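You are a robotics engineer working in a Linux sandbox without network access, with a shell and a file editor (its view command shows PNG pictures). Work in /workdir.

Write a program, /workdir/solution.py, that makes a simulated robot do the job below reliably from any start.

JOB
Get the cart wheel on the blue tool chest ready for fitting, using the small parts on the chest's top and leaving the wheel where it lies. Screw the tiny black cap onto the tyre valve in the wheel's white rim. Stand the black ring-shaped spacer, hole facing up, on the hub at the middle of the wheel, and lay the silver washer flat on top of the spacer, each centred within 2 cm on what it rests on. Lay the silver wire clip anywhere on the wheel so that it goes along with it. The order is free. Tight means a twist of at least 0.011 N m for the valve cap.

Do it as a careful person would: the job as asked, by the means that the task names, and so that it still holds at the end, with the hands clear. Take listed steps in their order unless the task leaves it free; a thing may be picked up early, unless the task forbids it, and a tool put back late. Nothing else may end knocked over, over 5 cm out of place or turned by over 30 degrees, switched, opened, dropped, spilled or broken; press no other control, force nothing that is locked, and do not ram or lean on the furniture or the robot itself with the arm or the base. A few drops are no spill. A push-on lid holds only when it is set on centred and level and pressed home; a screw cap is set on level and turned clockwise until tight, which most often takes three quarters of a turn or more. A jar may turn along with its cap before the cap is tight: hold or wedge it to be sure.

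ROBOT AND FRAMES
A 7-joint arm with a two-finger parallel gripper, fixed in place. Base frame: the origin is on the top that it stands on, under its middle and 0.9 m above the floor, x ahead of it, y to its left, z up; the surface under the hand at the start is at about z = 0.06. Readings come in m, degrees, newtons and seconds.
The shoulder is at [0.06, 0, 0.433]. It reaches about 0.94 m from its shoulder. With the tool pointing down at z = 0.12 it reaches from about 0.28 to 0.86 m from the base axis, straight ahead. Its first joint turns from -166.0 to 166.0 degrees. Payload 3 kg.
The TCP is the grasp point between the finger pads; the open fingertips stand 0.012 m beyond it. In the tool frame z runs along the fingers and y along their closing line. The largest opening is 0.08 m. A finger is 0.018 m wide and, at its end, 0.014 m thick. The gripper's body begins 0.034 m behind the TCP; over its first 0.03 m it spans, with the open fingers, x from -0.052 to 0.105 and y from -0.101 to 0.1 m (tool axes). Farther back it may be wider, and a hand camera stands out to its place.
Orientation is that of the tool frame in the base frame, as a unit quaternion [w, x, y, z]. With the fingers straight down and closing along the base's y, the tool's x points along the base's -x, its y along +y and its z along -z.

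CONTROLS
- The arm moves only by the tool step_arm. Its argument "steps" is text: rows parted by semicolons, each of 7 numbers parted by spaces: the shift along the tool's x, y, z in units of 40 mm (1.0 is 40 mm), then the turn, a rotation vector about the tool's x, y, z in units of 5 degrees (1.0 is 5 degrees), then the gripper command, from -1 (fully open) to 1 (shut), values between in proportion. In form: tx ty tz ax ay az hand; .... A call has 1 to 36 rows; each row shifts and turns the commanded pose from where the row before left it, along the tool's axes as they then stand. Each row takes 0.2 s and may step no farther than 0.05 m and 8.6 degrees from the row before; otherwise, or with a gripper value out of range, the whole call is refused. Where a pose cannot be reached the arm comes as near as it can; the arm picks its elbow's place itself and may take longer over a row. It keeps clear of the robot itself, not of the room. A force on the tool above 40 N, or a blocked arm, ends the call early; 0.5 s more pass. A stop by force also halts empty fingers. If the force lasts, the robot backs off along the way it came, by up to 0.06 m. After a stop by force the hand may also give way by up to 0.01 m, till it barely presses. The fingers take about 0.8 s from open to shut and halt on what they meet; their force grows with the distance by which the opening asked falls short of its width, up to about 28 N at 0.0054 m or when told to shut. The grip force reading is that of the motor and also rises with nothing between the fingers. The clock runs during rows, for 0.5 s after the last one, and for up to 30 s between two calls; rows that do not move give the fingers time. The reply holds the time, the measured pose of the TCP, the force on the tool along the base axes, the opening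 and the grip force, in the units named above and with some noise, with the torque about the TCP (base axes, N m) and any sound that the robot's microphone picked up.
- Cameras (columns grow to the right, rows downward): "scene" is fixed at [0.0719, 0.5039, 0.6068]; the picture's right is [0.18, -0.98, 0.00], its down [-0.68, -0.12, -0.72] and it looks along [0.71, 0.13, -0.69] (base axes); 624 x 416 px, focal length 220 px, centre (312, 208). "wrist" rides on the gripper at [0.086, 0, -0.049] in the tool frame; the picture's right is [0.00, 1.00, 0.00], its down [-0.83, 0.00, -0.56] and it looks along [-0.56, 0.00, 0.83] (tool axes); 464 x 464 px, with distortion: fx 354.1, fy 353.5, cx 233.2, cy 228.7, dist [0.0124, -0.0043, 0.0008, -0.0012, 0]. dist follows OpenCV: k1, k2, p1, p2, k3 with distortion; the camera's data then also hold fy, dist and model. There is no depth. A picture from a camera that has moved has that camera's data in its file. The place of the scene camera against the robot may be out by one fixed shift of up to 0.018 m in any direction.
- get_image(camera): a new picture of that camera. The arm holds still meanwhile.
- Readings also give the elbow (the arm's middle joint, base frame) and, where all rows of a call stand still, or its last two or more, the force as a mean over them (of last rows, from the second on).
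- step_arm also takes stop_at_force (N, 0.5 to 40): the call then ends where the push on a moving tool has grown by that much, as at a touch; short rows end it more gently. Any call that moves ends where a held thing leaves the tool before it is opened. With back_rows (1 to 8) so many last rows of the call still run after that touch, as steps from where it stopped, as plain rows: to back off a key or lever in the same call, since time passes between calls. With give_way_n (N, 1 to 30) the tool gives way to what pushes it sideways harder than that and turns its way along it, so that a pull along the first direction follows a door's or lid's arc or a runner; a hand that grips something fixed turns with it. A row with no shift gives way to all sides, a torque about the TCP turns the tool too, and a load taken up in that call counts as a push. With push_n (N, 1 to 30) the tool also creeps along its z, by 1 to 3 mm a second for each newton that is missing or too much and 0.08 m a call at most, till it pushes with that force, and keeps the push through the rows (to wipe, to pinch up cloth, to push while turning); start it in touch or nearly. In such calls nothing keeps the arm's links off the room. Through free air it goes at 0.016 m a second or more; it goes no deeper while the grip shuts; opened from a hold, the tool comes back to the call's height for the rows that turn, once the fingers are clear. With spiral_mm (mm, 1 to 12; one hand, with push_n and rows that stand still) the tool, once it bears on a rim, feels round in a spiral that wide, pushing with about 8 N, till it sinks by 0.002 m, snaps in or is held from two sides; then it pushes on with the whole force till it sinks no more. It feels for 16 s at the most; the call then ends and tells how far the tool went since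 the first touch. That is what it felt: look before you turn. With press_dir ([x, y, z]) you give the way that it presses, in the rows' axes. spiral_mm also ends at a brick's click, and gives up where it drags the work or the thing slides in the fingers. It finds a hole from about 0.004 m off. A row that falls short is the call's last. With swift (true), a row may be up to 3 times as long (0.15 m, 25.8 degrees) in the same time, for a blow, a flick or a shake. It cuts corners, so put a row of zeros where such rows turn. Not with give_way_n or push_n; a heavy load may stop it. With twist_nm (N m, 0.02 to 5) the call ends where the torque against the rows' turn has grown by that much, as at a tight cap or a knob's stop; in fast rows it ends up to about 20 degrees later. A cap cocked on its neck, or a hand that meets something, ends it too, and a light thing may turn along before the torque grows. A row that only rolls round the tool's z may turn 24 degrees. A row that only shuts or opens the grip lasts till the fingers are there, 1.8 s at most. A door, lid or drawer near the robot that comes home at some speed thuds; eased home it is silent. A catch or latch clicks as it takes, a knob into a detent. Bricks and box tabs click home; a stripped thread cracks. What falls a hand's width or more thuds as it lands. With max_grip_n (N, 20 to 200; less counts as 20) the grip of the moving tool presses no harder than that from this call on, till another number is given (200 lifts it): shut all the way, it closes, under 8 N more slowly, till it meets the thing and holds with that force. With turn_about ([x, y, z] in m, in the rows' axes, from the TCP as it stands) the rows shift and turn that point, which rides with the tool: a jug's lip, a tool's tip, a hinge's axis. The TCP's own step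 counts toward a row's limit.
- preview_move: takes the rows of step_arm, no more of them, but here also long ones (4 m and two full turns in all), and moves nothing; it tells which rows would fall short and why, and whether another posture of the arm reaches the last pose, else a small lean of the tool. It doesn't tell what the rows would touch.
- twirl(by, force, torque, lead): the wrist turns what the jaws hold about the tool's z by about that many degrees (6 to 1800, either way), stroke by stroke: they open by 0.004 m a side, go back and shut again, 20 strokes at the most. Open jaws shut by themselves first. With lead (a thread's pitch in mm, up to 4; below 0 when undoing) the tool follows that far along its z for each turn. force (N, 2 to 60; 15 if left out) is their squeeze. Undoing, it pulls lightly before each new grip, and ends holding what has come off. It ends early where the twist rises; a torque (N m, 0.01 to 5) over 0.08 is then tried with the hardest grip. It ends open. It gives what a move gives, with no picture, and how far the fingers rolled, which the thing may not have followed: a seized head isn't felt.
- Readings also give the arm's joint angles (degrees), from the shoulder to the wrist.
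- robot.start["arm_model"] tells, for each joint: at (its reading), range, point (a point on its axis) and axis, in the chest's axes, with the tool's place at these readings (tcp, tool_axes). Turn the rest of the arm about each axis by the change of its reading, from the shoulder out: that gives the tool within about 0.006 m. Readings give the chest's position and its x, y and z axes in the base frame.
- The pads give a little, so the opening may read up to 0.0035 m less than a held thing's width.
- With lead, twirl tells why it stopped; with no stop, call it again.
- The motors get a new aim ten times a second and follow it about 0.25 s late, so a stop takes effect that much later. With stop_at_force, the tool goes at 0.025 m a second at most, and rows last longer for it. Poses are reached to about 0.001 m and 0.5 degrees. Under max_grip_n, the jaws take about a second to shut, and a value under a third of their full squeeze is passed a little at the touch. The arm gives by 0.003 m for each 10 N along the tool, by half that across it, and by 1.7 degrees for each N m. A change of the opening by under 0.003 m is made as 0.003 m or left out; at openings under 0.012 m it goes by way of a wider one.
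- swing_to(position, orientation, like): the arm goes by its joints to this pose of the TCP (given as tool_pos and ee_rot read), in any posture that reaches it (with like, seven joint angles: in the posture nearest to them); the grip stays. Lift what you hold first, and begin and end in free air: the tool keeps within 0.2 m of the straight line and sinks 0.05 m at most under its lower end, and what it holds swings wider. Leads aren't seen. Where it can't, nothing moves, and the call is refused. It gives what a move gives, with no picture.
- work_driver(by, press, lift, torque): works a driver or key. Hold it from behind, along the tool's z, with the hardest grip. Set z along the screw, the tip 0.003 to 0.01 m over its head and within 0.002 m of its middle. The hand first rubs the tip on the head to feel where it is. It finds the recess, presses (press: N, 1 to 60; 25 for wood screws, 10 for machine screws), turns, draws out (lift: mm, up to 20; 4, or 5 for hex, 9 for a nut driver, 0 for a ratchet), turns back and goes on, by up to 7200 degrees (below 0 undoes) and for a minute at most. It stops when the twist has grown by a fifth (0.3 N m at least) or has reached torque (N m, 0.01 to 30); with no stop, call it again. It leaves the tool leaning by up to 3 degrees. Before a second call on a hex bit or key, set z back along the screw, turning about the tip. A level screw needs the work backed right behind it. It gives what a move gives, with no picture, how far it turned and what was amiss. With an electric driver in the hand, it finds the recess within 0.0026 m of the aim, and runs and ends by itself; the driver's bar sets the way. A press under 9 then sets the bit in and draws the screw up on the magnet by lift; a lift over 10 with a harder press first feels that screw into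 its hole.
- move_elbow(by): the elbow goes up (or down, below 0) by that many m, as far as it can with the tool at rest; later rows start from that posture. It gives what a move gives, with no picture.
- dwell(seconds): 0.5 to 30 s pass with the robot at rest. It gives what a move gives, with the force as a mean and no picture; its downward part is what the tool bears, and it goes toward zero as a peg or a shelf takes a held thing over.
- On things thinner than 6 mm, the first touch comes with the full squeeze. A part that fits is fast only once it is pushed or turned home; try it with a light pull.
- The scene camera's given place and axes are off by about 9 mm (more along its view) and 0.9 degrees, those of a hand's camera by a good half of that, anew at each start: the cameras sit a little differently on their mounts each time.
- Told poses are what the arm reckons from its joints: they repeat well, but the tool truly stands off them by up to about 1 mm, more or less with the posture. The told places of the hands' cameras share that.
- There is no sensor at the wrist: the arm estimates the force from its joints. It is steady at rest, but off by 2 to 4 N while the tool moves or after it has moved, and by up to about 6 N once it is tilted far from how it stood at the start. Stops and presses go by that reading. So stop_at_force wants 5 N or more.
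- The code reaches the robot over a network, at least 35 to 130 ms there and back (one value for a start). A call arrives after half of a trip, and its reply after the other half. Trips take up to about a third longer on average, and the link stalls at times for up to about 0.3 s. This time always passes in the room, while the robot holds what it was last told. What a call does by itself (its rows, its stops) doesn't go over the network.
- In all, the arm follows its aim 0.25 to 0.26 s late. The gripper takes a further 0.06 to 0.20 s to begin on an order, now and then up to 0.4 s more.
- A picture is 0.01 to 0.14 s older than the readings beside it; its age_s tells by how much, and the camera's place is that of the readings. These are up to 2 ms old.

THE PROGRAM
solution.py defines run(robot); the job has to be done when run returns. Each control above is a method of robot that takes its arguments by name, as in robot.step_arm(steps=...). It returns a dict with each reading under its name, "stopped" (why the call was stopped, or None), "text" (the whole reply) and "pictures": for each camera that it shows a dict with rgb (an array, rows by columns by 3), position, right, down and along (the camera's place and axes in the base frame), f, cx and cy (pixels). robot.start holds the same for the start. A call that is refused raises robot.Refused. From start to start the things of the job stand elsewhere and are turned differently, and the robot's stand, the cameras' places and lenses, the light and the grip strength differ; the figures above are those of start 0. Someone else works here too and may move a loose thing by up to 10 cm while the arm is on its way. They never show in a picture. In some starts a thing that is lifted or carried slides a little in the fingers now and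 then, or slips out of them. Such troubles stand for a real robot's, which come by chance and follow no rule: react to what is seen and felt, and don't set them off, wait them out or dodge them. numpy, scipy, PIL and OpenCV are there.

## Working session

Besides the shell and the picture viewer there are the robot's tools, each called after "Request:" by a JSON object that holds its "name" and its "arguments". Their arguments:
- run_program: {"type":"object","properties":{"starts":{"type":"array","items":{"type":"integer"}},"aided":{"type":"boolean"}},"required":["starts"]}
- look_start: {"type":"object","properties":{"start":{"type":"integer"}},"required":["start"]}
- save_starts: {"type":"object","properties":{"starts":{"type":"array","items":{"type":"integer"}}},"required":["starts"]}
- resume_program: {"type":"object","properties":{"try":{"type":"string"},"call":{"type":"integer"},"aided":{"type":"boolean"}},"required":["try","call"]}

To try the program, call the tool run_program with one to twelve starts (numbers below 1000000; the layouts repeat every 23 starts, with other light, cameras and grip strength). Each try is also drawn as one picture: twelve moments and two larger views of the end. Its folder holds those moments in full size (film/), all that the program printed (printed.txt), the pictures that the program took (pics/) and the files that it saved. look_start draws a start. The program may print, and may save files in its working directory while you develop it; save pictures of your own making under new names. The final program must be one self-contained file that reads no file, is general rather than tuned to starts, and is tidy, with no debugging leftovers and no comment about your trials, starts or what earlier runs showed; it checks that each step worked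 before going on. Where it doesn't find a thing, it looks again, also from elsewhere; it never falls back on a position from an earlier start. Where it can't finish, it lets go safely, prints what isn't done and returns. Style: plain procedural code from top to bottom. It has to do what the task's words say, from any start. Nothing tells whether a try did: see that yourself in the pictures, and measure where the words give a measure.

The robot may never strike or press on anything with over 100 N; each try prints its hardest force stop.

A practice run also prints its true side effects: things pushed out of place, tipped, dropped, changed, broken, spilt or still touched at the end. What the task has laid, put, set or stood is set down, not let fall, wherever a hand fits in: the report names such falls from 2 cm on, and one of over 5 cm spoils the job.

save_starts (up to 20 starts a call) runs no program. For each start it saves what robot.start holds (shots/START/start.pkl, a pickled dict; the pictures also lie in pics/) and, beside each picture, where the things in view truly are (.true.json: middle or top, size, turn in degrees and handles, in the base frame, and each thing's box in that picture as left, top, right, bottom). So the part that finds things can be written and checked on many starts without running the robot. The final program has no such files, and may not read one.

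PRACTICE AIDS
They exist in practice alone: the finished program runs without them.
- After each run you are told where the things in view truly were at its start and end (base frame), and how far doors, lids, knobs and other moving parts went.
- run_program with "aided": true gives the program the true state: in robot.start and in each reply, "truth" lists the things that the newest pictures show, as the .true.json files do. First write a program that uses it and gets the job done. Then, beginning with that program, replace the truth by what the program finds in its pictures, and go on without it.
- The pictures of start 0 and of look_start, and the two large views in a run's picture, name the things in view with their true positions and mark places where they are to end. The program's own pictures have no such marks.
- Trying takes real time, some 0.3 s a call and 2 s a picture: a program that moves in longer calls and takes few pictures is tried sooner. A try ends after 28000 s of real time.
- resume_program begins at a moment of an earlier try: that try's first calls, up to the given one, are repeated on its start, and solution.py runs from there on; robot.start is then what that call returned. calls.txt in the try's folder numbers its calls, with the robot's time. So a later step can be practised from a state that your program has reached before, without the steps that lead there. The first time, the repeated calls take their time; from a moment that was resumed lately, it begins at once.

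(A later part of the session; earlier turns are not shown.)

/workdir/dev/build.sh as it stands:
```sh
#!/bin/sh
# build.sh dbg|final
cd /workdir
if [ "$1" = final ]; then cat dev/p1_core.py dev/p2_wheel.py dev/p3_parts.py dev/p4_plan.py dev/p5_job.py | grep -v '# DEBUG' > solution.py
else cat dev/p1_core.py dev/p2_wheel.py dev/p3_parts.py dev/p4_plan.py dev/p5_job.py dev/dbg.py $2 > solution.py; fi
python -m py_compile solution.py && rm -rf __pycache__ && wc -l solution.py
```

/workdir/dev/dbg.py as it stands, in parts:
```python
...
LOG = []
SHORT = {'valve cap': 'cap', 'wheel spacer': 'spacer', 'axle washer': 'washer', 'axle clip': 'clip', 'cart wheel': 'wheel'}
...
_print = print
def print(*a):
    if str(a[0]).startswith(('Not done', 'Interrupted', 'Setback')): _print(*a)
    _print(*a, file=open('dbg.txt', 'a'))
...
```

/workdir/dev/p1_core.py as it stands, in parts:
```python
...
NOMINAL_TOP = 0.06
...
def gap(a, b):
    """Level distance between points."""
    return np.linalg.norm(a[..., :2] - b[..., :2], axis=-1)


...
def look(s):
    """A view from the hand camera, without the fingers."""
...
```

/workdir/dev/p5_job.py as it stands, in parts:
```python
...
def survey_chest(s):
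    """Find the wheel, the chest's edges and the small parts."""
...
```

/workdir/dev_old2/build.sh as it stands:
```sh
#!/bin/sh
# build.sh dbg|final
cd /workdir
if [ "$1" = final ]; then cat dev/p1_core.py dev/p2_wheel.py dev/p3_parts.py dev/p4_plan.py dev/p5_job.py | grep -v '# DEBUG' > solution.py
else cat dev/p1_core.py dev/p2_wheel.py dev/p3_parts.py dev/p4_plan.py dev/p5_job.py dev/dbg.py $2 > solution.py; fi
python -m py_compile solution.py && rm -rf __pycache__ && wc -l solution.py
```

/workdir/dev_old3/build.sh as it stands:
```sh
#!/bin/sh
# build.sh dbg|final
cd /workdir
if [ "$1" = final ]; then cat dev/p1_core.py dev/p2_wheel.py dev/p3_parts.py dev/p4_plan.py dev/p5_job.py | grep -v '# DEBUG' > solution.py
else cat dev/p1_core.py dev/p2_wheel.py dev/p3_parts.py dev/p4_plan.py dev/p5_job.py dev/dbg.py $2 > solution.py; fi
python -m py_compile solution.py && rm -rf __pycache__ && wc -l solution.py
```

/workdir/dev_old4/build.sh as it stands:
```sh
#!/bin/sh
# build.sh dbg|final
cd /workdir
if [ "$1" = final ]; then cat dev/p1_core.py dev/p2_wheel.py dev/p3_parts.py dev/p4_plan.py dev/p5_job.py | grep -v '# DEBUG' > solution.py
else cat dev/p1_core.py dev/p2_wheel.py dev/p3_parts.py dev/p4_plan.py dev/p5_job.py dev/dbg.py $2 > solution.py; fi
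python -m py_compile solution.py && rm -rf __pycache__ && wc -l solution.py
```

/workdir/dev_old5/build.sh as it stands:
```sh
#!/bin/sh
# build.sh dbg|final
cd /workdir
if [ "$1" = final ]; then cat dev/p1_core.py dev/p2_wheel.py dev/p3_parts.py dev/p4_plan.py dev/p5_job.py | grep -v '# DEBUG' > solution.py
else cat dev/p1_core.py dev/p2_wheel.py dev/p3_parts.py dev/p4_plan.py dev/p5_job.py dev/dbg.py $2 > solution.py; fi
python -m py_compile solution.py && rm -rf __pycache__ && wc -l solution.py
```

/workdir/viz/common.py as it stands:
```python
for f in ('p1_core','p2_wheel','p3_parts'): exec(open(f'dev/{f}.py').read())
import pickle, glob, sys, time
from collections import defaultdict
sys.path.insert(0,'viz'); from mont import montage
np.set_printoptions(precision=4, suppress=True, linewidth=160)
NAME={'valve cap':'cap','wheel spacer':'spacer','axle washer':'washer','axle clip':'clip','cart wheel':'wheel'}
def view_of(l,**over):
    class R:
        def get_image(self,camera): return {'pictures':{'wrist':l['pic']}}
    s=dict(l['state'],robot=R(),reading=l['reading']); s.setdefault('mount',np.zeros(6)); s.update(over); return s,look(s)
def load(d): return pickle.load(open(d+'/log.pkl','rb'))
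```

```bash
cd /workdir && cat dev/p4_plan.py
```

```text
# ---------------------------------------------------------------- room for the hand

@functools.lru_cache(maxsize=64)
def hand_points(opening):
    """Points on and between the fingers, and on the gripper's body, its camera and the wrist, in the tool's axes."""
    fingers = [(x, side * y, z) for side in (-1, 1) for z, inner, outer in FINGER for x in np.linspace(-PAD, PAD, 5)
               for y in np.linspace((opening / 2 + inner) * (z < TIP), opening / 2 + outer, 8 if z == TIP else 4)]
    palm = itertools.product(np.linspace(-0.032, 0.032, 5), np.linspace(-0.102, 0.102, 15), (-0.034, -0.064))
    spine = [(x, y, z) for y in np.linspace(-0.03, 0.03, 5) for x, z in (
        (-0.052, -0.085), (-0.052, -0.064), (-0.052, -0.044), (-0.042, -0.044), (0.046, -0.05), (0.06, -0.05),
        (0.075, -0.034), (0.09, -0.045), (0.105, -0.056), (0.105, -0.08))]
    return np.array(fingers), np.vstack([list(palm), spine, ring(-0.1 * UP, 0.055, 12), ring(-0.16 * UP, 0.115, 24)])


def skyline(s, points, margin, kind):
    """The height of whatever stands within a margin of these points, the part of this kind apart."""
    radial = gap(points, s['wheel'])
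    heights = [s['top'] + np.interp(radial + aside, *WHEEL_SHAPE) - abs(aside) for aside in (-margin, 0.0, margin)]
    heights.append(s['top'] + LIP_H * (inside_lip(s['chest'], points) < margin))
    posts = [(valve_tip(s)[None], VALVE_R, valve_tip(s)[2] + 0.008 * s['capped'] * (kind != 'cap'))]
    posts += [(*outline(part), part['pos'][2] + stature(part)) for part in s['parts'].values() if part['kind'] != kind]
    for centres, radius, top in posts:
        heights.append(np.where(gap(points[:, None], centres).min(axis=1) < radius + margin, top, -np.inf))
    return np.max(heights, axis=0)


def lift_needed(s, pose, points, margin, kind):
    """How much higher the hand has to be for these points of it to clear what stands around."""
    points = on_hand(pose, points)
    return np.max(skyline(s, points, margin, kind) - points[:, 2])


def forearm_room(s, pose):
    """How far the forearm, which bulges to one side of the wrist, stays from the wheel and a stack on its hub."""
    wrist = wrist_centre(pose)
    axes = np.array([SHOULDER - wrist, np.cross(attitude(*pose[3:])[:, 2], SHOULDER - wrist)])
    axes /= np.linalg.norm(axes, axis=1, keepdims=True)
    points = wrist + np.array(list(itertools.product((0.0, 0.06, 0.12), (0.0, 0.05)))) @ axes
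    radii, heights = np.c_[WHEEL_SHAPE, (RADIUS['washer'], HUB_H + HEIGHT['spacer'])]
    return np.hypot(gap(points, s['wheel'])[:, None] - radii, points[:, 2:] - s['top'] - heights).min() - FOREARM_R


def arm_fits(s, pose, margin, kind):
    """Whether the arm reaches this pose, and it and the gripper's body have room there."""
    turn = pose[3] - azimuth(pose)
    if not TURNS[0] <= turn <= TURNS[1] or pose[4] * heading(turn)[0] > np.interp(gap(pose, SHOULDER), *LEAN_OUT):
        return False
    if min(reach_left(pose), reach_left(pose + HOVER * RISE)) < 0.002 + margin / 2 or forearm_room(s, pose) < margin:
        return False
    if any(np.all(np.abs(pose - blocked) < [0.004, 0.004, 0.004, 8, 3]) for blocked in s['blocked']):
        return False
    return lift_needed(s, pose, hand_points(0.0)[1], margin, kind) < -0.004


def fits(s, pose, opening, margin, kind):
    """Whether the hand can come down to this pose from above."""
    return arm_fits(s, pose, margin, kind) and lift_needed(s, pose, hand_points(opening)[0], margin, kind) < 0.0005


def yaws_along(angle, place):
    """The yaws within the last joint's range that point along a line, either way."""
    return [yaw for yaw in angle % 180 + np.arange(-360, 361, 180) if TURNS[0] <= yaw - azimuth(place) <= TURNS[1]]


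def grip_point(part, tilt, lift):
    """Where a part's middle is, in the tool's axes, with the pads centred on it and their lowest corner this high."""
    axes = attitude(0.0, tilt)
    pad = np.array(list(itertools.product(np.linspace(-PAD, PAD, 19), [0.0], np.linspace(-0.01, TIP, 24)))) @ axes.T
    foot = pad[:, 2].min() - lift
    touch = stature(part) / 2 + 0.001 if part['stance'] == 'lying' else stature(part)
    return axes.T @ at_height(pad[pad[:, 2] - foot < max(touch, lift + 0.001)].mean(axis=0), foot + stature(part) / 2)


def plan_grasp(s, part, liked_turn=180):
    """The most upright grasp that reaches a part and leaves room round the hand, or None."""
    kind, away = part['kind'], azimuth(part['pos'])
    across, along = 2 * RADIUS[kind], 0.049 if kind == 'clip' else HEIGHT[kind]
    round_about = away + np.arange(TURNS[0], TURNS[1], 10)
    ways = [(yaw, across, 0) for yaw in round_about]
    if kind == 'clip' or part['stance'] == 'lying':
        ways = [(yaw, width, cost) for turn, width, cost in ((0, across, 0), (90, along, 30))
                for yaw in yaws_along(part['angle'] + turn, part['pos'])]
        ways += [(yaw, abs(heading(yaw - part['angle'])[:2]) @ [across, along], 60) for yaw in round_about]
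    lifts = [0.0] if kind in FLAT or part['stance'] == 'lying' else [0.002, 0.45 * HEIGHT[kind]]
    most = 0.012 if (kind, part['stance']) == ('spacer', 'lying') else 0.008
    options = itertools.product(ways, TILTS, lifts, (0.0, -0.005, 0.005, -most, most), ROOMS)

    def cost(option):
        (yaw, _, way_cost), tilt, lift, shift, (_, _, room_cost) = option
        off_centre = 8e5 * shift ** 2 + 1000 * abs(shift * tilt) * (kind == 'washer')
        return abs(tilt) + 0.03 * abs(yaw - away - liked_turn) + way_cost + 1000 * lift + off_centre + room_cost
    points = {(tilt, lift): grip_point(part, tilt, lift) for tilt in TILTS for lift in lifts}
    for (yaw, width, _), tilt, lift, shift, (play, margin, _) in sorted(options, key=cost):
        point = points[tilt, lift] + shift * attitude(0.0, tilt)[0]
        pose = pose_for(point, middle(part), yaw, tilt)
        if fits(s, pose, width + 2 * play, margin, kind):
            return {'part': part, 'pose': pose, 'point': point, 'width': width, 'opening': width + 2 * play,
                    'grounded': lift == 0.0, 'swing': 0}
    return None


def turning_grasps(s, part, margin=0.003):
    """Slanting grasps, each with the swing of the hand that then tips the part over by a quarter turn.

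    The angle of a cap that the hand has laid on its side points to its closed end, which has to go up.
    """
    kind, lying = part['kind'], part['stance'] == 'lying'
    yaws = yaws_along(part['angle'], part['pos']) if lying else azimuth(part['pos']) + np.arange(-100, 201, 15)
    depth, width = (0.004 if kind == 'spacer' else 0.0012), 2 * RADIUS[kind]
    for tilt, end in SWINGS[:-2] if lying else SWINGS:
        sine, cosine = np.sin(np.radians(tilt)), np.cos(np.radians(tilt))
        aside = np.sign(sine) * max(PAD - (stature(part) / 2 - depth * cosine) / abs(sine), 0.0)
        point = np.array([aside, 0.0, TIP - depth])
        for yaw in yaws:
            pose = pose_for(point, middle(part), yaw, tilt)
            wrong_way = part.get('laid') and end * heading(yaw) @ heading(part['angle']) < 0
            if not wrong_way and fits(s, pose, width + 0.01, margin, kind):
                yield {'part': part, 'pose': pose, 'point': point, 'width': width, 'opening': width + 0.01,
                       'grounded': aside != 0.0, 'swing': end - tilt}
                break


def plan_slide(s, part, direction):
    """The hand's poses (coming down, on the part, at the end) and its opening for drawing a part this way, or None."""
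    kind, along = part['kind'], heading(direction)
    centres, radius = outline(part)
    front = np.max((centres - part['pos']) @ along) + radius
    offsets = np.maximum(front - np.array([0.018, 0.011, 0.004]), 0.0) if kind in FLAT else (0.006, 0.009, 0.011)
    opening = 0.0 if kind in FLAT else 2 * radius + 0.01
    for offset, length, slant in itertools.product(offsets, (0.08, 0.05, 0.025), (*range(24, 46, 3), 18, 12)):
        spot = part['pos'] + offset * along + stature(part) * (kind in FLAT) * UP
        spot += max(TYRE_R + 0.005 - gap(spot, s['wheel']), 0.0) * along
        for yaw in yaws_along(direction, spot):
            tilt = -slant * np.sign(heading(yaw) @ along)
            pose = pose_for(np.array([np.sign(tilt) * PAD, 0.0, TIP]), spot, yaw, tilt)
            way = pose + np.linspace(0.015, length, 5)[:, None] * np.r_[along, 0.0, 0.0]
            if arm_fits(s, pose, 0.002, kind) and all(fits(s, step, opening + 0.004, 0.002, kind) for step in way):
                return (way[0], pose, way[-1]), opening
    return None


def free_place(s, grasp):
    """A clear place on the mat for a held part: how it will rest there, and the hand's pose that sets it down.

    A part that has yet to be tipped over gets a place and a heading that allow it. None if there is no place.
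    """
    part, (yaw, tilt), swing = grasp['part'], grasp['pose'][3:], grasp['swing']
    if swing:
        laid = part['stance'] == 'inverted'
        part = dict(part, stance='lying' if laid else 'upright', laid=laid, angle=yaw + 180 * (swing < 0))
    places = level_grid(at_height(s['chest'], s['top']), 0.4, 0.02).reshape(-1, 3)
    places = places[(gap(places, SHOULDER) > 0.36) & (gap(places, SHOULDER) < 0.78)]
    for room in (0.06, 0.04, 0.025):
        clear = places[skyline(s, places, room, part['kind']) < s['top'] + 0.001]
        for turn, place in sorted(itertools.product(range(-300, 301, 20), clear),
                                  key=lambda option: abs(option[0]) + 1000 * gap(option[1], part['pos'])):
            moved = dict(part, pos=place, angle=part['angle'] + turn)
            pose = pose_for(grasp['point'], middle(moved), yaw + turn, tilt + swing)
            if fits(s, pose + 0.004 * RISE, grasp['opening'], room / 6, part['kind']) and (
                    part['stance'] == 'upright' or any(turning_grasps(s, moved, room / 5))):
                return moved, pose
    return None


# ---------------------------------------------------------------- handling

def holding(s):
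    if not s['held']:
        return False
    return 2 * RADIUS[s['held']['part']['kind']] - 0.006 < s['reading']['gripper_width'] < s['held']['width'] + 0.002


def check_hold(s):
    if not holding(s):
        raise Failed('it is not in the fingers')


def come_down(s, pose, short):
    """Come down from above to `short` metres over a pose, unless something is in the way."""
    travel(s, pose + HOVER * RISE)
    goal = pose + short * RISE
    if all(move(s, goal, step=0.005, stop_at_force=8) and hand_pose(s)[2] > goal[2] + 0.002 for _ in range(2)):
        s['blocked'].append(pose)
        raise Failed('the hand met something on its way down')


def feel_ground(s, pose):
    """Sink till the hand stands still and stays behind its aim; returns the pose at which the fingertips touch."""
    for depth in (0.0, 0.0015, 0.003, 0.0045):
        before = hand_pose(s)[2] - pose[2]
        go(s, pose - depth * RISE, step=0.002)
        above = hand_pose(s)[2] - pose[2]
        print('feel', depth, round(above, 4), s['reading']['ft_force'][2])  # DEBUG
        if above + depth > 0.0012 and before - above < 0.0007:
            break
    return pose + above * RISE


def grip(s, grasp):
    """Come down round a part and close the fingers on it."""
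    pose, flat = grasp['pose'], grasp['part']['kind'] in FLAT
    s['opening'], grasp['part']['seen'] = grasp['opening'], None
    come_down(s, pose, 0.003 * grasp['grounded'])
    if grasp['grounded']:
        go(s, feel_ground(s, pose))
    set_opening(s, 0.0, max_grip_n=200 if flat else 20)
    s['held'] = grasp
    note(s, 'gripped')  # DEBUG
    check_hold(s)
    if not flat:
        set_opening(s, 0.0, max_grip_n=200)


def slide(s, part, direction):
    """Draw a part over the mat, a flat one under the fingertips and a round one between them; False without room."""
    plan = plan_slide(s, part, direction)
    if not plan:
        return False
    (start, pose, end), s['opening'] = plan
    print('slide', part['kind'], pose, end - pose, gap(part['pos'], s['wheel']))  # DEBUG
    part.update(seen=None, pos=part['pos'] + (end - pose)[:3])
    # The fingers come down short of the part, which may lie under the tyre's bulge.
    come_down(s, start, 0.003)
    move(s, pose + 0.003 * RISE, step=0.003, stop_at_force=6)
    pose = feel_ground(s, at_height(hand_pose(s), pose[2])) + (-0.001 if part['kind'] in FLAT else 0.001) * RISE
    move(s, pose)
    set_opening(s, 0.0, max_grip_n=20)
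    move(s, at_height(end, pose[2]), step=0.006)
    note(s, 'drawn')  # DEBUG
    let_go(s)
    return True


def carry(s, pose):
    """Take the held part to just above a pose, going no higher than the things on the way ask for."""
    grasp, start = s['held'], hand_pose(s)
    part = grasp['part']
    centres, radius = outline(part)
    load = np.vstack([ring(centre + z * UP, radius, 8) for centre in centres for z in (0.0, stature(part))])
    points = np.vstack([*hand_points(grasp['width']), (load - grasp['pose'][:3]) @ attitude(*grasp['pose'][3:])])
    count = int(max(gap(start, pose) / 0.03, np.linalg.norm((pose - start)[3:]) / 7) + 1)
    way = np.array([within_reach(p, 0.002) for p in np.linspace(start, pose, 3 * count + 1)])
    lifts = [max(lift_needed(s, p, points, 0.008, part['kind']), -forearm_room(s, p)) for p in way]
    heights = maximum_filter1d(way[:, 2] + lifts + 0.008, 5)
    for i, j in itertools.combinations(range(len(way)), 2):
        heights[i:j + 1] = np.maximum(heights[i:j + 1], np.linspace(heights[i], heights[j], j - i + 1))
    way[:, 2] = heights
    go(s, *way[::3], step=0.045)
    check_hold(s)


def lower(s, pose, beyond):
    """Go down to where the held part should touch, gently at the end."""
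    stopped = hand_pose(s)[2] > pose[2] + 0.007 and move(s, pose + 0.004 * RISE, step=0.005, stop_at_force=7)
    stopped = stopped or move(s, pose - beyond * RISE, step=0.0015, stop_at_force=5)
    note(s, 'touch %.4f' % (hand_pose(s)[2] - pose[2]))  # DEBUG
    check_hold(s)
    if not stopped or hand_pose(s)[2] > pose[2] + 0.012:
        raise Failed('it did not come to rest where it should')


def back_off(s):
    """Raise the hand clear of what it has just touched."""
    pose = within_reach(hand_pose(s) + 0.03 * RISE, 0.001)
    if all(move(s, pose, step=0.01) for _ in range(3)):
        raise Failed('the hand is stuck')


def let_go(s):
    set_opening(s, s['reading']['gripper_width'] + 0.009)
    s['held'] = None
    back_off(s)


def set_aside(s, moved, pose):
    """Set the held part down on the mat, as free_place has planned it."""
    carry(s, pose)
    lower(s, pose, 0.006)
    let_go(s)
    s['parts'][moved['kind']] = dict(moved, seen=None)


def free_hand(s):
    """After a failure: set down what the hand still holds, and bring it into free air."""
    s['aim'] = None
    place = holding(s) and free_place(s, dict(s['held'], swing=0))
    if place:
        with contextlib.suppress(Failed):
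            set_aside(s, *place)
    if holding(s):
        move(s, at_height(hand_pose(s), s['top']), step=0.005, stop_at_force=6)
    with contextlib.suppress(Failed):
        let_go(s)
    straighten(s)
```

```bash
cd /workdir && cat dev/p5_job.py; cat dev/dbg.py
```

```text
# ---------------------------------------------------------------- finding and taking a part

def survey(s, slant, places):
    """Views of places on the chest, given in its own axes; each is taken when it is asked for."""
    centre, along, across = at_height(s['chest'], s['top']), heading(s['chest'][2]), heading(s['chest'][2] + 90)
    return (look_at(s, centre + x * along + y * across, *slant, 0.28) for x, y in places)


def examine(s, wanted, place):
    """Look at a place from four sides; returns the loose part that best explains what is there, with its score."""
    s['opening'], views = 0.08, []
    for turn in (180, 90, 0, -90):
        pose = within_reach(pose_for(CAMERA_AT + 0.17 * CAMERA_ALONG, place, azimuth(place) + turn, -5), 0.015)
        travel(s, pose + max(lift_needed(s, pose, np.vstack(hand_points(0.08)), 0.02, None) + 0.03, 0.0) * RISE)
        views.append(without_parts(look(s) if on_wheel(s, place) else mat_only(s, look(s))[0], s['parts'].values()))
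    kinds, levels = set(RADIUS) - s['done'], [0.0]
    if on_wheel(s, place):
        radial = np.minimum(gap(place, s['wheel']) + np.array([-0.012, 0.0, 0.012]), 0.14)
        kinds, levels = [wanted], np.unique(np.interp(radial, *WHEEL_SHAPE).round(3))
    fitted = [match_edges(views, [trial for z in levels for trial in stances(kind, at_height(place, s['top'] + z))],
                          SEARCH[kind]) for kind in kinds]
    part = max(fitted, key=lambda fit: fit['score'] + 0.1 * (fit['kind'] == wanted))
    if on_wheel(s, place) and gap(part['pos'], s['wheel']) > CREST_R:
        part['score'] -= 0.12   # The knobs of the tread look a little like parts.
    if part['kind'] == 'cap' and part['stance'] == 'upright' and hollow_on_top(views, part):
        part['stance'] = 'inverted'
    print('examined', (1000 * (place - s['top'] * UP)).round(), [(f['kind'], round(f['score'], 2)) for f in fitted], part['kind'], part['stance'], (1000 * (middle(part) - 0.06 * UP)).round(1), part['angle'])  # DEBUG
    return dict(part, seen='close up')


def likely_places(s, kind, last):
    """Places where a missing part may be: near where it was last, on the wheel, anywhere on the chest."""
    if last and not on_wheel(s, last['pos']):
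        s['opening'] = 0.08
        yield from oddities(s, look_at(s, last['pos'], 180, -10, 0.25), kind)
    yield from changes(s)
    for slant, places in SURVEYS:
        for view in survey(s, slant, places):
            yield from oddities(s, view, kind)


def locate(s, kind):
    """A part as it is known, searched for if it has not been seen since it was last handled."""
    if kind in s['parts'] and s['parts'][kind]['seen']:
        return s['parts'][kind]
    last, sights = s['parts'].pop(kind, None), []
    for place in likely_places(s, kind, last):
        if all(gap(place, part['pos']) > 0.01 for part in sights):
            sights.append(examine(s, kind, place))
            if sights[-1]['score'] > 0.3:
                s['parts'][sights[-1]['kind']] = sights[-1]
                if kind in s['parts']:
                    break
    sights = [part for part in sights if part['kind'] == kind and part['score'] > 0.17]
    if not sights:
        raise Lost('it was not found')
    part = s['parts'][kind] = max(sights, key=lambda sight: sight['score'])
    if last and last.get('laid') and part['stance'] == 'lying' and gap(part['pos'], last['pos']) < 0.03:
        part.update(laid=True, angle=part['angle'] + 180 * (heading(part['angle']) @ heading(last['angle']) < 0))
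    return part


def shift(s, part):
    """Move a part to a clear place on the mat, tipping it over where that helps; False if there is no room to."""
    turning = [] if part['stance'] == 'upright' else turning_grasps(s, part)
    for grasp in itertools.chain(turning, [plan_grasp(s, part)]):
        place = grasp and free_place(s, grasp)
        if place:
            print('shift', part['kind'], grasp['pose'], grasp['swing'], grasp['point'], grasp['width'], '->', place[1])  # DEBUG
            s['done'].discard(part['kind'])
            grip(s, grasp)
            set_aside(s, *place)
            return True
    return False


def make_room(s, part):
    """Move away the part that keeps the hand from this one, and then this one."""
    for other in list(s['parts'].values()):
        without = dict(s, parts={kind: known for kind, known in s['parts'].items() if known is not other})
        if other is not part and plan_grasp(without, part) and shift(s, other) and shift(s, part):
            raise Failed('another part had to be moved first')
    part['seen'] = None
    raise Lost('there is no room to grip it')


def draw_clear(s, part):
    """Slide a part out of a place where the hand would have to be steep or askew to grip it; False if it stays."""
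    outward = bearing(part['pos'] - s['wheel'])
    broadside = abs(heading(part['angle'] - outward)[1]) * (part['kind'] == 'clip')
    if gap(part['pos'], s['wheel']) < TYRE_R + 0.025 + 0.075 * broadside:
        return slide(s, part, outward)
    return part['kind'] in FLAT and gap(part['pos'], SHOULDER) > 0.835 and slide(s, part, azimuth(part['pos']) + 180)


def take(s, kind):
    """Get a part into the fingers, upright and from the mat."""
    for _ in range(8):
        part = locate(s, kind)
        on_mat = not on_wheel(s, part['pos'])
        if on_mat and draw_clear(s, part):
            continue
        grasp = part['stance'] == 'upright' and on_mat and plan_grasp(s, part)
        if not grasp:
            if not shift(s, part):
                make_room(s, part)
            continue
        if part['seen'] == 'close up':
            return grip(s, grasp)
        s['opening'], part['seen'] = grasp['opening'], None
        travel(s, grasp['pose'] + HOVER * RISE)
        found = parts_on_mat(s, look(s), set(RADIUS) - s['done'])
        s['parts'].update(found)
        fresh = kind in found and plan_grasp(s, found[kind], grasp['pose'][3] - azimuth(grasp['pose']))
        if fresh and gap(fresh['pose'], grasp['pose']) < 0.012:
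            return grip(s, fresh)
    raise Failed('it could not be picked up')


# ---------------------------------------------------------------- the job

def wheel_in_place(s, views):
    """Whether the white rim's edge runs where it was measured."""
    edge = [ring(np.zeros(3), RIM_R + aside, 96) for aside in (-0.002, 0.002)]
    held = np.concatenate([contrasts(view, edge, s['wheel'] + RIM_H * UP, 0.25) for view in views])
    print('wheel check', np.sum(held > 0.5), np.sum(held != 0))  # DEBUG
    return np.sum(held > 0.5) >= 0.6 * np.sum(held != 0)


def review(s):
    """Look the wheel over from four sides and note which parts are in their places."""
    s['opening'] = 0.08
    for _ in range(2):
        s['views'] = [look_at(s, s['wheel'] + HUB_H * UP, turn, -5, 0.22) for turn in (180, 90, 0, -90)]
        if wheel_in_place(s, s['views']):
            break
        measure_wheel(s)
    hub = s['wheel'] + HUB_H * UP
    spacer = match_edges(s['views'], stances('spacer', hub)[:1], 0.015)
    washer = match_edges(s['views'], stances('washer', hub + HEIGHT['spacer'] * UP), 0.015)
    stacked = washer['score'] > max(spacer['score'], 0.35)
    s['capped'] = not brass_shows(s, s['views'])
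    placed = {'cap'} if s['capped'] and s['tight'] else set()
    for part, there in ((spacer, stacked or spacer['score'] > 0.35), (washer, stacked)):
        if there:
            s['parts'][part['kind']] = dict(part, seen=None)
            placed.add(part['kind'])
    if 'clip' in s['done']:
        placed.add('clip')
    if placed - s['done'] or not s['before']:
        s['before'] = s['views']
    s['done'] = placed
    print('review', placed, s['capped'], 'spacer %.2f' % spacer['score'], spacer['pos'] - hub, 'washer %.2f' % washer['score'], washer['pos'] - hub)  # DEBUG


def slid_in_hand(s, view):
    """How far the held washer is seen to lie, in x and y, from where it was gripped."""
    expected = on_hand(hand_pose(s), s['held']['point']) - HEIGHT['washer'] / 2 * UP
    washer = match_edges([view], stances('washer', expected), 0.012)
    print('slid', washer['pos'] - expected, washer['score'])  # DEBUG
    return (washer['pos'] - expected)[:2] * (washer['score'] > 0.25)


def bring_to_wheel(s, places):
    """Rest the held part at the first of these (point, yaw) that the hand fits at."""
    grasp = s['held']
    for point, yaw in places:
        pose = pose_for(grasp['point'], middle(dict(grasp['part'], pos=point)), yaw, grasp['pose'][4])
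        if fits(s, pose + 0.003 * RISE, grasp['width'], 0.001, grasp['part']['kind']):
            carry(s, pose)
            view = look(s)
            if not wheel_in_place(s, [view]):
                raise Failed('the wheel has moved')
            if grasp['part']['kind'] == 'washer':
                pose[:2] -= slid_in_hand(s, view)
                go(s, at_height(pose, hand_pose(s)[2]))
            return lower(s, pose, 0.008)
    raise Failed('there is no room for the hand at the wheel')


def any_yaw(s, point):
    """The point with all yaws, those nearest to the present one first."""
    return [(point, s['held']['pose'][3] + turn) for turn in sorted(range(-180, 181, 15), key=abs)]


def seat_cap(s):
    """Feel round with the held cap till it sinks onto the valve."""
    start = hand_pose(s)
    for width in (2, 3, 3, 4, 6):
        down = list(tool_frame(s)[1].T @ -UP)
        felt = send_rows(s, [[0.0] * 6] * 10, push_n=5, spiral_mm=width, press_dir=down)['stopped']
        s['aim'] = None
        sunk = valve_tip(s)[2] - on_hand(hand_pose(s), s['held']['point'])[2] + HEIGHT['cap'] / 2
        note(s, 'spiral %d %.4f %s' % (width, sunk, on_hand(hand_pose(s), s['held']['point']) - valve_tip(s)))  # DEBUG
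        check_hold(s)
        if sunk > 0.01:
            break
        if sunk > 0.0025 or 'sank' in str(felt):
            return
        go(s, hand_pose(s) + 0.004 * RISE, start + 0.004 * RISE, step=0.002)
        lower(s, start, 0.008)
    raise Failed('it did not go onto the valve')


def screw_cap(s):
    """Seat the cap on the valve and turn it tight."""
    if s['capped']:
        grasp = plan_grasp(s, stances('cap', valve_tip(s))[0])
        if not grasp:
            raise Lost('there is no room to grip it')
        grip(s, grasp)
    else:
        take(s, 'cap')
        s['rolled'] = 0.0
        bring_to_wheel(s, any_yaw(s, valve_tip(s)))
    seat_cap(s)
    set_opening(s, 0.018)
    s['held'], stops = None, 0
    for _ in range(10):
        go(s, np.r_[valve_tip(s) + 0.0115 * UP, hand_pose(s)[3], 0.0], step=0.002)
        reading = command(s, 'twirl', by=360, force=10, torque=0.03, lead=0.8)
        s['aim'] = None
        rolled = reading.get('fingers rolled', 0.0)
        s['rolled'] += rolled
        note(s, 'twirl %s' % reading.get('fingers rolled'))  # DEBUG
        stops = stops + 1 if 'twist' in str(reading['stopped']) else 0
        if stops > 1 and rolled < 60:
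            break
    back_off(s)
    s['tight'] = stops > 1 and s['rolled'] > 270
    if not s['tight']:
        raise Failed('it did not screw down')
    s['parts'].pop('cap', None)


def stand_spacer(s):
    """Stand the spacer on the hub."""
    take(s, 'spacer')
    bring_to_wheel(s, any_yaw(s, s['wheel'] + HUB_H * UP))
    let_go(s)


def lay_washer(s):
    """Lay the washer on the spacer."""
    take(s, 'washer')
    bring_to_wheel(s, any_yaw(s, s['parts']['spacer']['pos'] + HEIGHT['spacer'] * UP))
    let_go(s)


def lay_clip(s):
    """Lay the clip along the tyre's crest, on the side that it comes from, unless it lies on the wheel already."""
    part = locate(s, 'clip')
    if not on_wheel(s, part['pos']) or (gap(part['pos'], s['wheel']) < RIM_R and plan_grasp(s, part)):
        take(s, 'clip')
        part, yaw = s['held']['part'], s['held']['pose'][3]
        sides = bearing(part['pos'] - s['wheel']) + np.array([0, 30, -30, 60, -60])
        bring_to_wheel(s, [(s['wheel'] + CREST_R * heading(side) + TYRE_H * UP, turned) for side in sides for turned in
                           sorted(yaws_along(side + 90 + yaw - part['angle'], s['wheel']), key=lambda y: abs(y - yaw))])
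        place = on_hand(hand_pose(s), s['held']['point'])
        let_go(s)
        if examine(s, 'clip', place)['score'] < 0.25:
            raise Failed('it is not seen where it was laid')
    s['done'].add('clip')


STEPS = {'cap': screw_cap, 'spacer': stand_spacer, 'washer': lay_washer, 'clip': lay_clip}


def survey_chest(s):
    """Find the wheel, the chest's edges and the small parts."""
    views = measure_wheel(s)
    for turn in (30, -30):
        travel(s, np.r_[s['wheel'] + 0.33 * UP, azimuth(s['wheel']) + turn, 0.0])
        views.append(look(s))
    s['chest'] = fit_chest(s, views)
    close = list(survey(s, *SURVEYS[0]))
    print('chest', s['chest'])  # DEBUG
    s['chest'] = fit_chest(s, close, fit_chest(s, views + close))
    sights = [part for view in close for part in parts_on_mat(s, view, RADIUS).values()]
    s['parts'].update((part['kind'], part) for part in sorted(sights, key=lambda part: part['score'])
                      if part['kind'] not in s['done'])


def do_steps(s):
    """Work through the steps, looking at the wheel after each try at one."""
    tries_left = dict.fromkeys(STEPS, 12)
    while True:
        review(s)
        todo = [kind for kind in STEPS if kind not in s['done'] and tries_left[kind] > 0
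                and (kind != 'washer' or 'spacer' in s['done'])]
        if not todo:
            return
        kind = todo[0]
        tries_left[kind] -= 1
        try:
            STEPS[kind](s)
        except (Failed, s['robot'].Refused) as failure:
            note(s, 'FAILED %s %s' % (kind, failure))  # DEBUG
            print('Setback with the %s: %s.' % (kind, failure))
            s['trouble'][kind] = failure
            tries_left[kind] -= 4 * isinstance(failure, Lost)
            free_hand(s)


def run(robot):
    s = {'robot': robot, 'reading': robot.start, 'aim': None, 'opening': 0.08, 'mount': np.zeros(6),
         'top': NOMINAL_TOP, 'parts': {}, 'done': set(), 'trouble': {}, 'blocked': [], 'held': None,
         'before': None, 'capped': False, 'tight': False, 'rolled': 0.0}
    for _ in range(3):
        try:
            survey_chest(s)
            do_steps(s)
            break
        except (Failed, robot.Refused) as failure:
            print('Interrupted:', failure)
            with contextlib.suppress(Failed, robot.Refused):
                free_hand(s)
    for kind in STEPS:
        if kind not in s['done']:
            print('Not done: the %s is not in its place (%s).' % (kind, s['trouble'].get(kind, 'not tried')))


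import pickle, sys, traceback, copy
np.set_printoptions(precision=4, suppress=True, linewidth=200)
LOG = []
SHORT = {'valve cap': 'cap', 'wheel spacer': 'spacer', 'axle washer': 'washer', 'axle clip': 'clip', 'cart wheel': 'wheel'}
_look = look
def look(s, tag=None):
    r = s['robot'].get_image(camera='wrist')
    class One:
        def get_image(self, camera): return r
    view = _look(dict(s, robot=One()))
    f = sys._getframe(1)
    while f.f_code.co_name in ('look_at', '<listcomp>', '<genexpr>'): f = f.f_back
    LOG.append(dict(tag=tag or f.f_code.co_name, pic=r['pictures']['wrist'], truth=r.get('truth', []),
                    reading={k: v for k, v in s['reading'].items() if k not in ('pictures', 'truth')},
                    state={k: copy.deepcopy(v) for k, v in s.items() if k not in ('robot', 'reading', 'scene', 'views', 'before', 'trouble')}))
    line = 'LOOK %d %s t=%.0f' % (len(LOG) - 1, LOG[-1]['tag'], s['reading']['time_s'])
    if s.get('held'):
        for t in r.get('truth', []):
            if SHORT.get(t['name']) == s['held']['part']['kind']:
                pos, axes = tool_frame(s)
                line += ' inhand %s want %s tilt %s' % ((1000 * axes.T @ (np.array(t['centre']) - pos)).round(1), (1000*s['held']['point']).round(1), t.get('tilt'))
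    if LOG[-1]['tag'] in ('examine', 'review') and (len(LOG) < 2 or LOG[-2]['tag'] != LOG[-1]['tag'] or len(LOG) % 4 == 0 and LOG[-1]['tag'] == 'examine'):
        line = line.replace('LOOK', 'SEEN') + ''.join(' %s%s/%d/%d' % (SHORT[t['name']], (1000 * (np.array(t['centre']) - [0, 0, 0.06])).round().astype(int), t['tilt'], t['yaw']) for t in r.get('truth', []) if SHORT.get(t['name']) in RADIUS)
    print(line)
    return view
_print = print
def print(*a):
    if str(a[0]).startswith(('Not done', 'Interrupted', 'Setback')): _print(*a)
    _print(*a, file=open('dbg.txt', 'a'))
def short(t): return t and t.split(';')[0].replace('the force on the tool changed by as much as was asked', 'touch').replace('stopped in ', '')[:70]
def note(s, text):
    r = s['reading']
    print('%6.1f %s | pos %s ang %s w %.4f F %s stop %s' % (r['time_s'], text, np.array(r['tool_pos']), np.round(hand_pose(s)[3:]), r['gripper_width'], np.array(r['ft_force']), short(r.get('stopped'))))
_command = command
def command(s, name, **arguments):
    r = _command(s, name, **arguments)
    extra = {k: v for k, v in r.items() if k not in s['robot'].start and k not in ('stopped', 'text', 'pictures', 'truth')}
    if r['stopped'] or 'heard' in extra: print('  %.1f %s STOP %s %s' % (r['time_s'], name, short(r['stopped']), {k: v for k, v in extra.items() if k in ('heard', 'fingers rolled') or 'went' in k}))
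    return r
_run = run
def run(robot):
    try:
        _run(robot)
    except Exception:
        print(traceback.format_exc()); _print('EXCEPTION', traceback.format_exc().splitlines()[-1])
    finally:
        pickle.dump(LOG, open('log.pkl', 'wb'))
```

```bash
cd /workdir && ls shots | head -30; python - <<'E'
import json,glob
f=sorted(glob.glob('shots/1/*scene*.true.json')+glob.glob('shots/1/pics/*scene*.true.json'))
print(f)
d=json.load(open(f[0]))
print(json.dumps(d)[:3000])
E
cat viz/lg.sh; cat dev/x8.py; cat viz/tk2.py | head -50
```

```text
0
1
10
11
12
13
14
15
16
17
18
19
2
20
21
22
3
4
5
6
7
8
9
['shots/1/pics/000_scene.true.json']
{"time_s": 0.0, "things": [{"name": "cart wheel", "centre": [0.486, -0.048, 0.103], "size": [0.33, 0.33, 0.085], "yaw": -7.0, "tilt": 0, "foot_top_z": [0.06, 0.145], "box": [386, 242, 512, 332]}, {"name": "wheel spacer", "centre": [0.842, 0.04, 0.071], "size": [0.024, 0.024, 0.022], "yaw": 118.0, "tilt": 0, "foot_top_z": [0.06, 0.082], "box": [328, 251, 334, 260]}]}
#!/bin/sh
# lg.sh RUN start...   condensed log
r=$1; shift
for k in "$@"; do echo == $k; grep -v 'LOOK\|STOP row [0-9]*: touch\|^  File\|^    \S\|^ *[~^]*$' runs/${r}_start$k/dbg.txt | sed "s/'kind': //; s/'stance': //; s/'flip': 1, //; s/'score': 1, //; s/array//; s/ stop None//; s/ F \[[^]]*\]//; s/np.float64//g; s/\(touch -\?0\.[0-9]\{4\}\)[0-9e-]*/\1/" | cut -c1-${W:-150}; done

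def _run(robot):
    s = dict(STATE, robot=robot, reading=robot.start, aim=None, trouble={}, before=None, blocked=[])
    do_steps(s)
    print('done', s['done'], s['trouble'])
# chest fit from the wrist views alone
exec(open('viz/common.py').read())
seen=set()
for d in sorted(glob.glob('runs/02[46]_*')+glob.glob('runs/03[125]_*'))[int(sys.argv[1])::2]:
    L=load(d); ref=L[-1]['state']; i=[k for k,l in enumerate(L) if l['tag']=='measure_wheel'][0]
    vs=[view_of(l,mount=ref['mount'])[1] for l in L[i-1:i+6]]; v2=[view_of(l,mount=ref['mount'])[1] for l in L[i+6:i+10]]
    c1,su=fit_chest(ref,vs); c2,su2=fit_chest(ref,vs+v2)
    e=lambda c:np.r_[1000*(c-ref['chest'])[:2],(c[2]-ref['chest'][2]+180)%360-180].round()
    print(d[5:],e(c1),'%.3f'%su,e(c2),'%.3f'%su2,on_chest(ref['chest'],ref['wheel']).round(2))
```

```bash
cd /workdir && cat > dev/x10.py <<'E'

def _run(robot):
    s = {'robot': robot, 'reading': robot.start, 'aim': None, 'opening': 0.08, 'mount': np.zeros(6),
         'top': NOMINAL_TOP, 'parts': {}, 'done': set(), 'trouble': {}, 'blocked': [], 'held': None,
         'before': None, 'capped': False, 'tight': False, 'rolled': 0.0}
    survey_chest(s)
    look(s, 'end')
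    truth = {SHORT.get(t['name']): t for l in LOG for t in l['truth']}
    _print('chest', s['chest'].round(3), 'mount', (1000 * s['mount'][:3]).round(), 't', s['reading']['time_s'],
           {k: (round(1000 * float(gap(p['pos'], np.array(truth[k]['centre']))), 1), round(p['score'], 2)) for k, p in s['parts'].items() if k in truth})
E
sh dev/build.sh dbg dev/x10.py
```

```text
1481 solution.py
```

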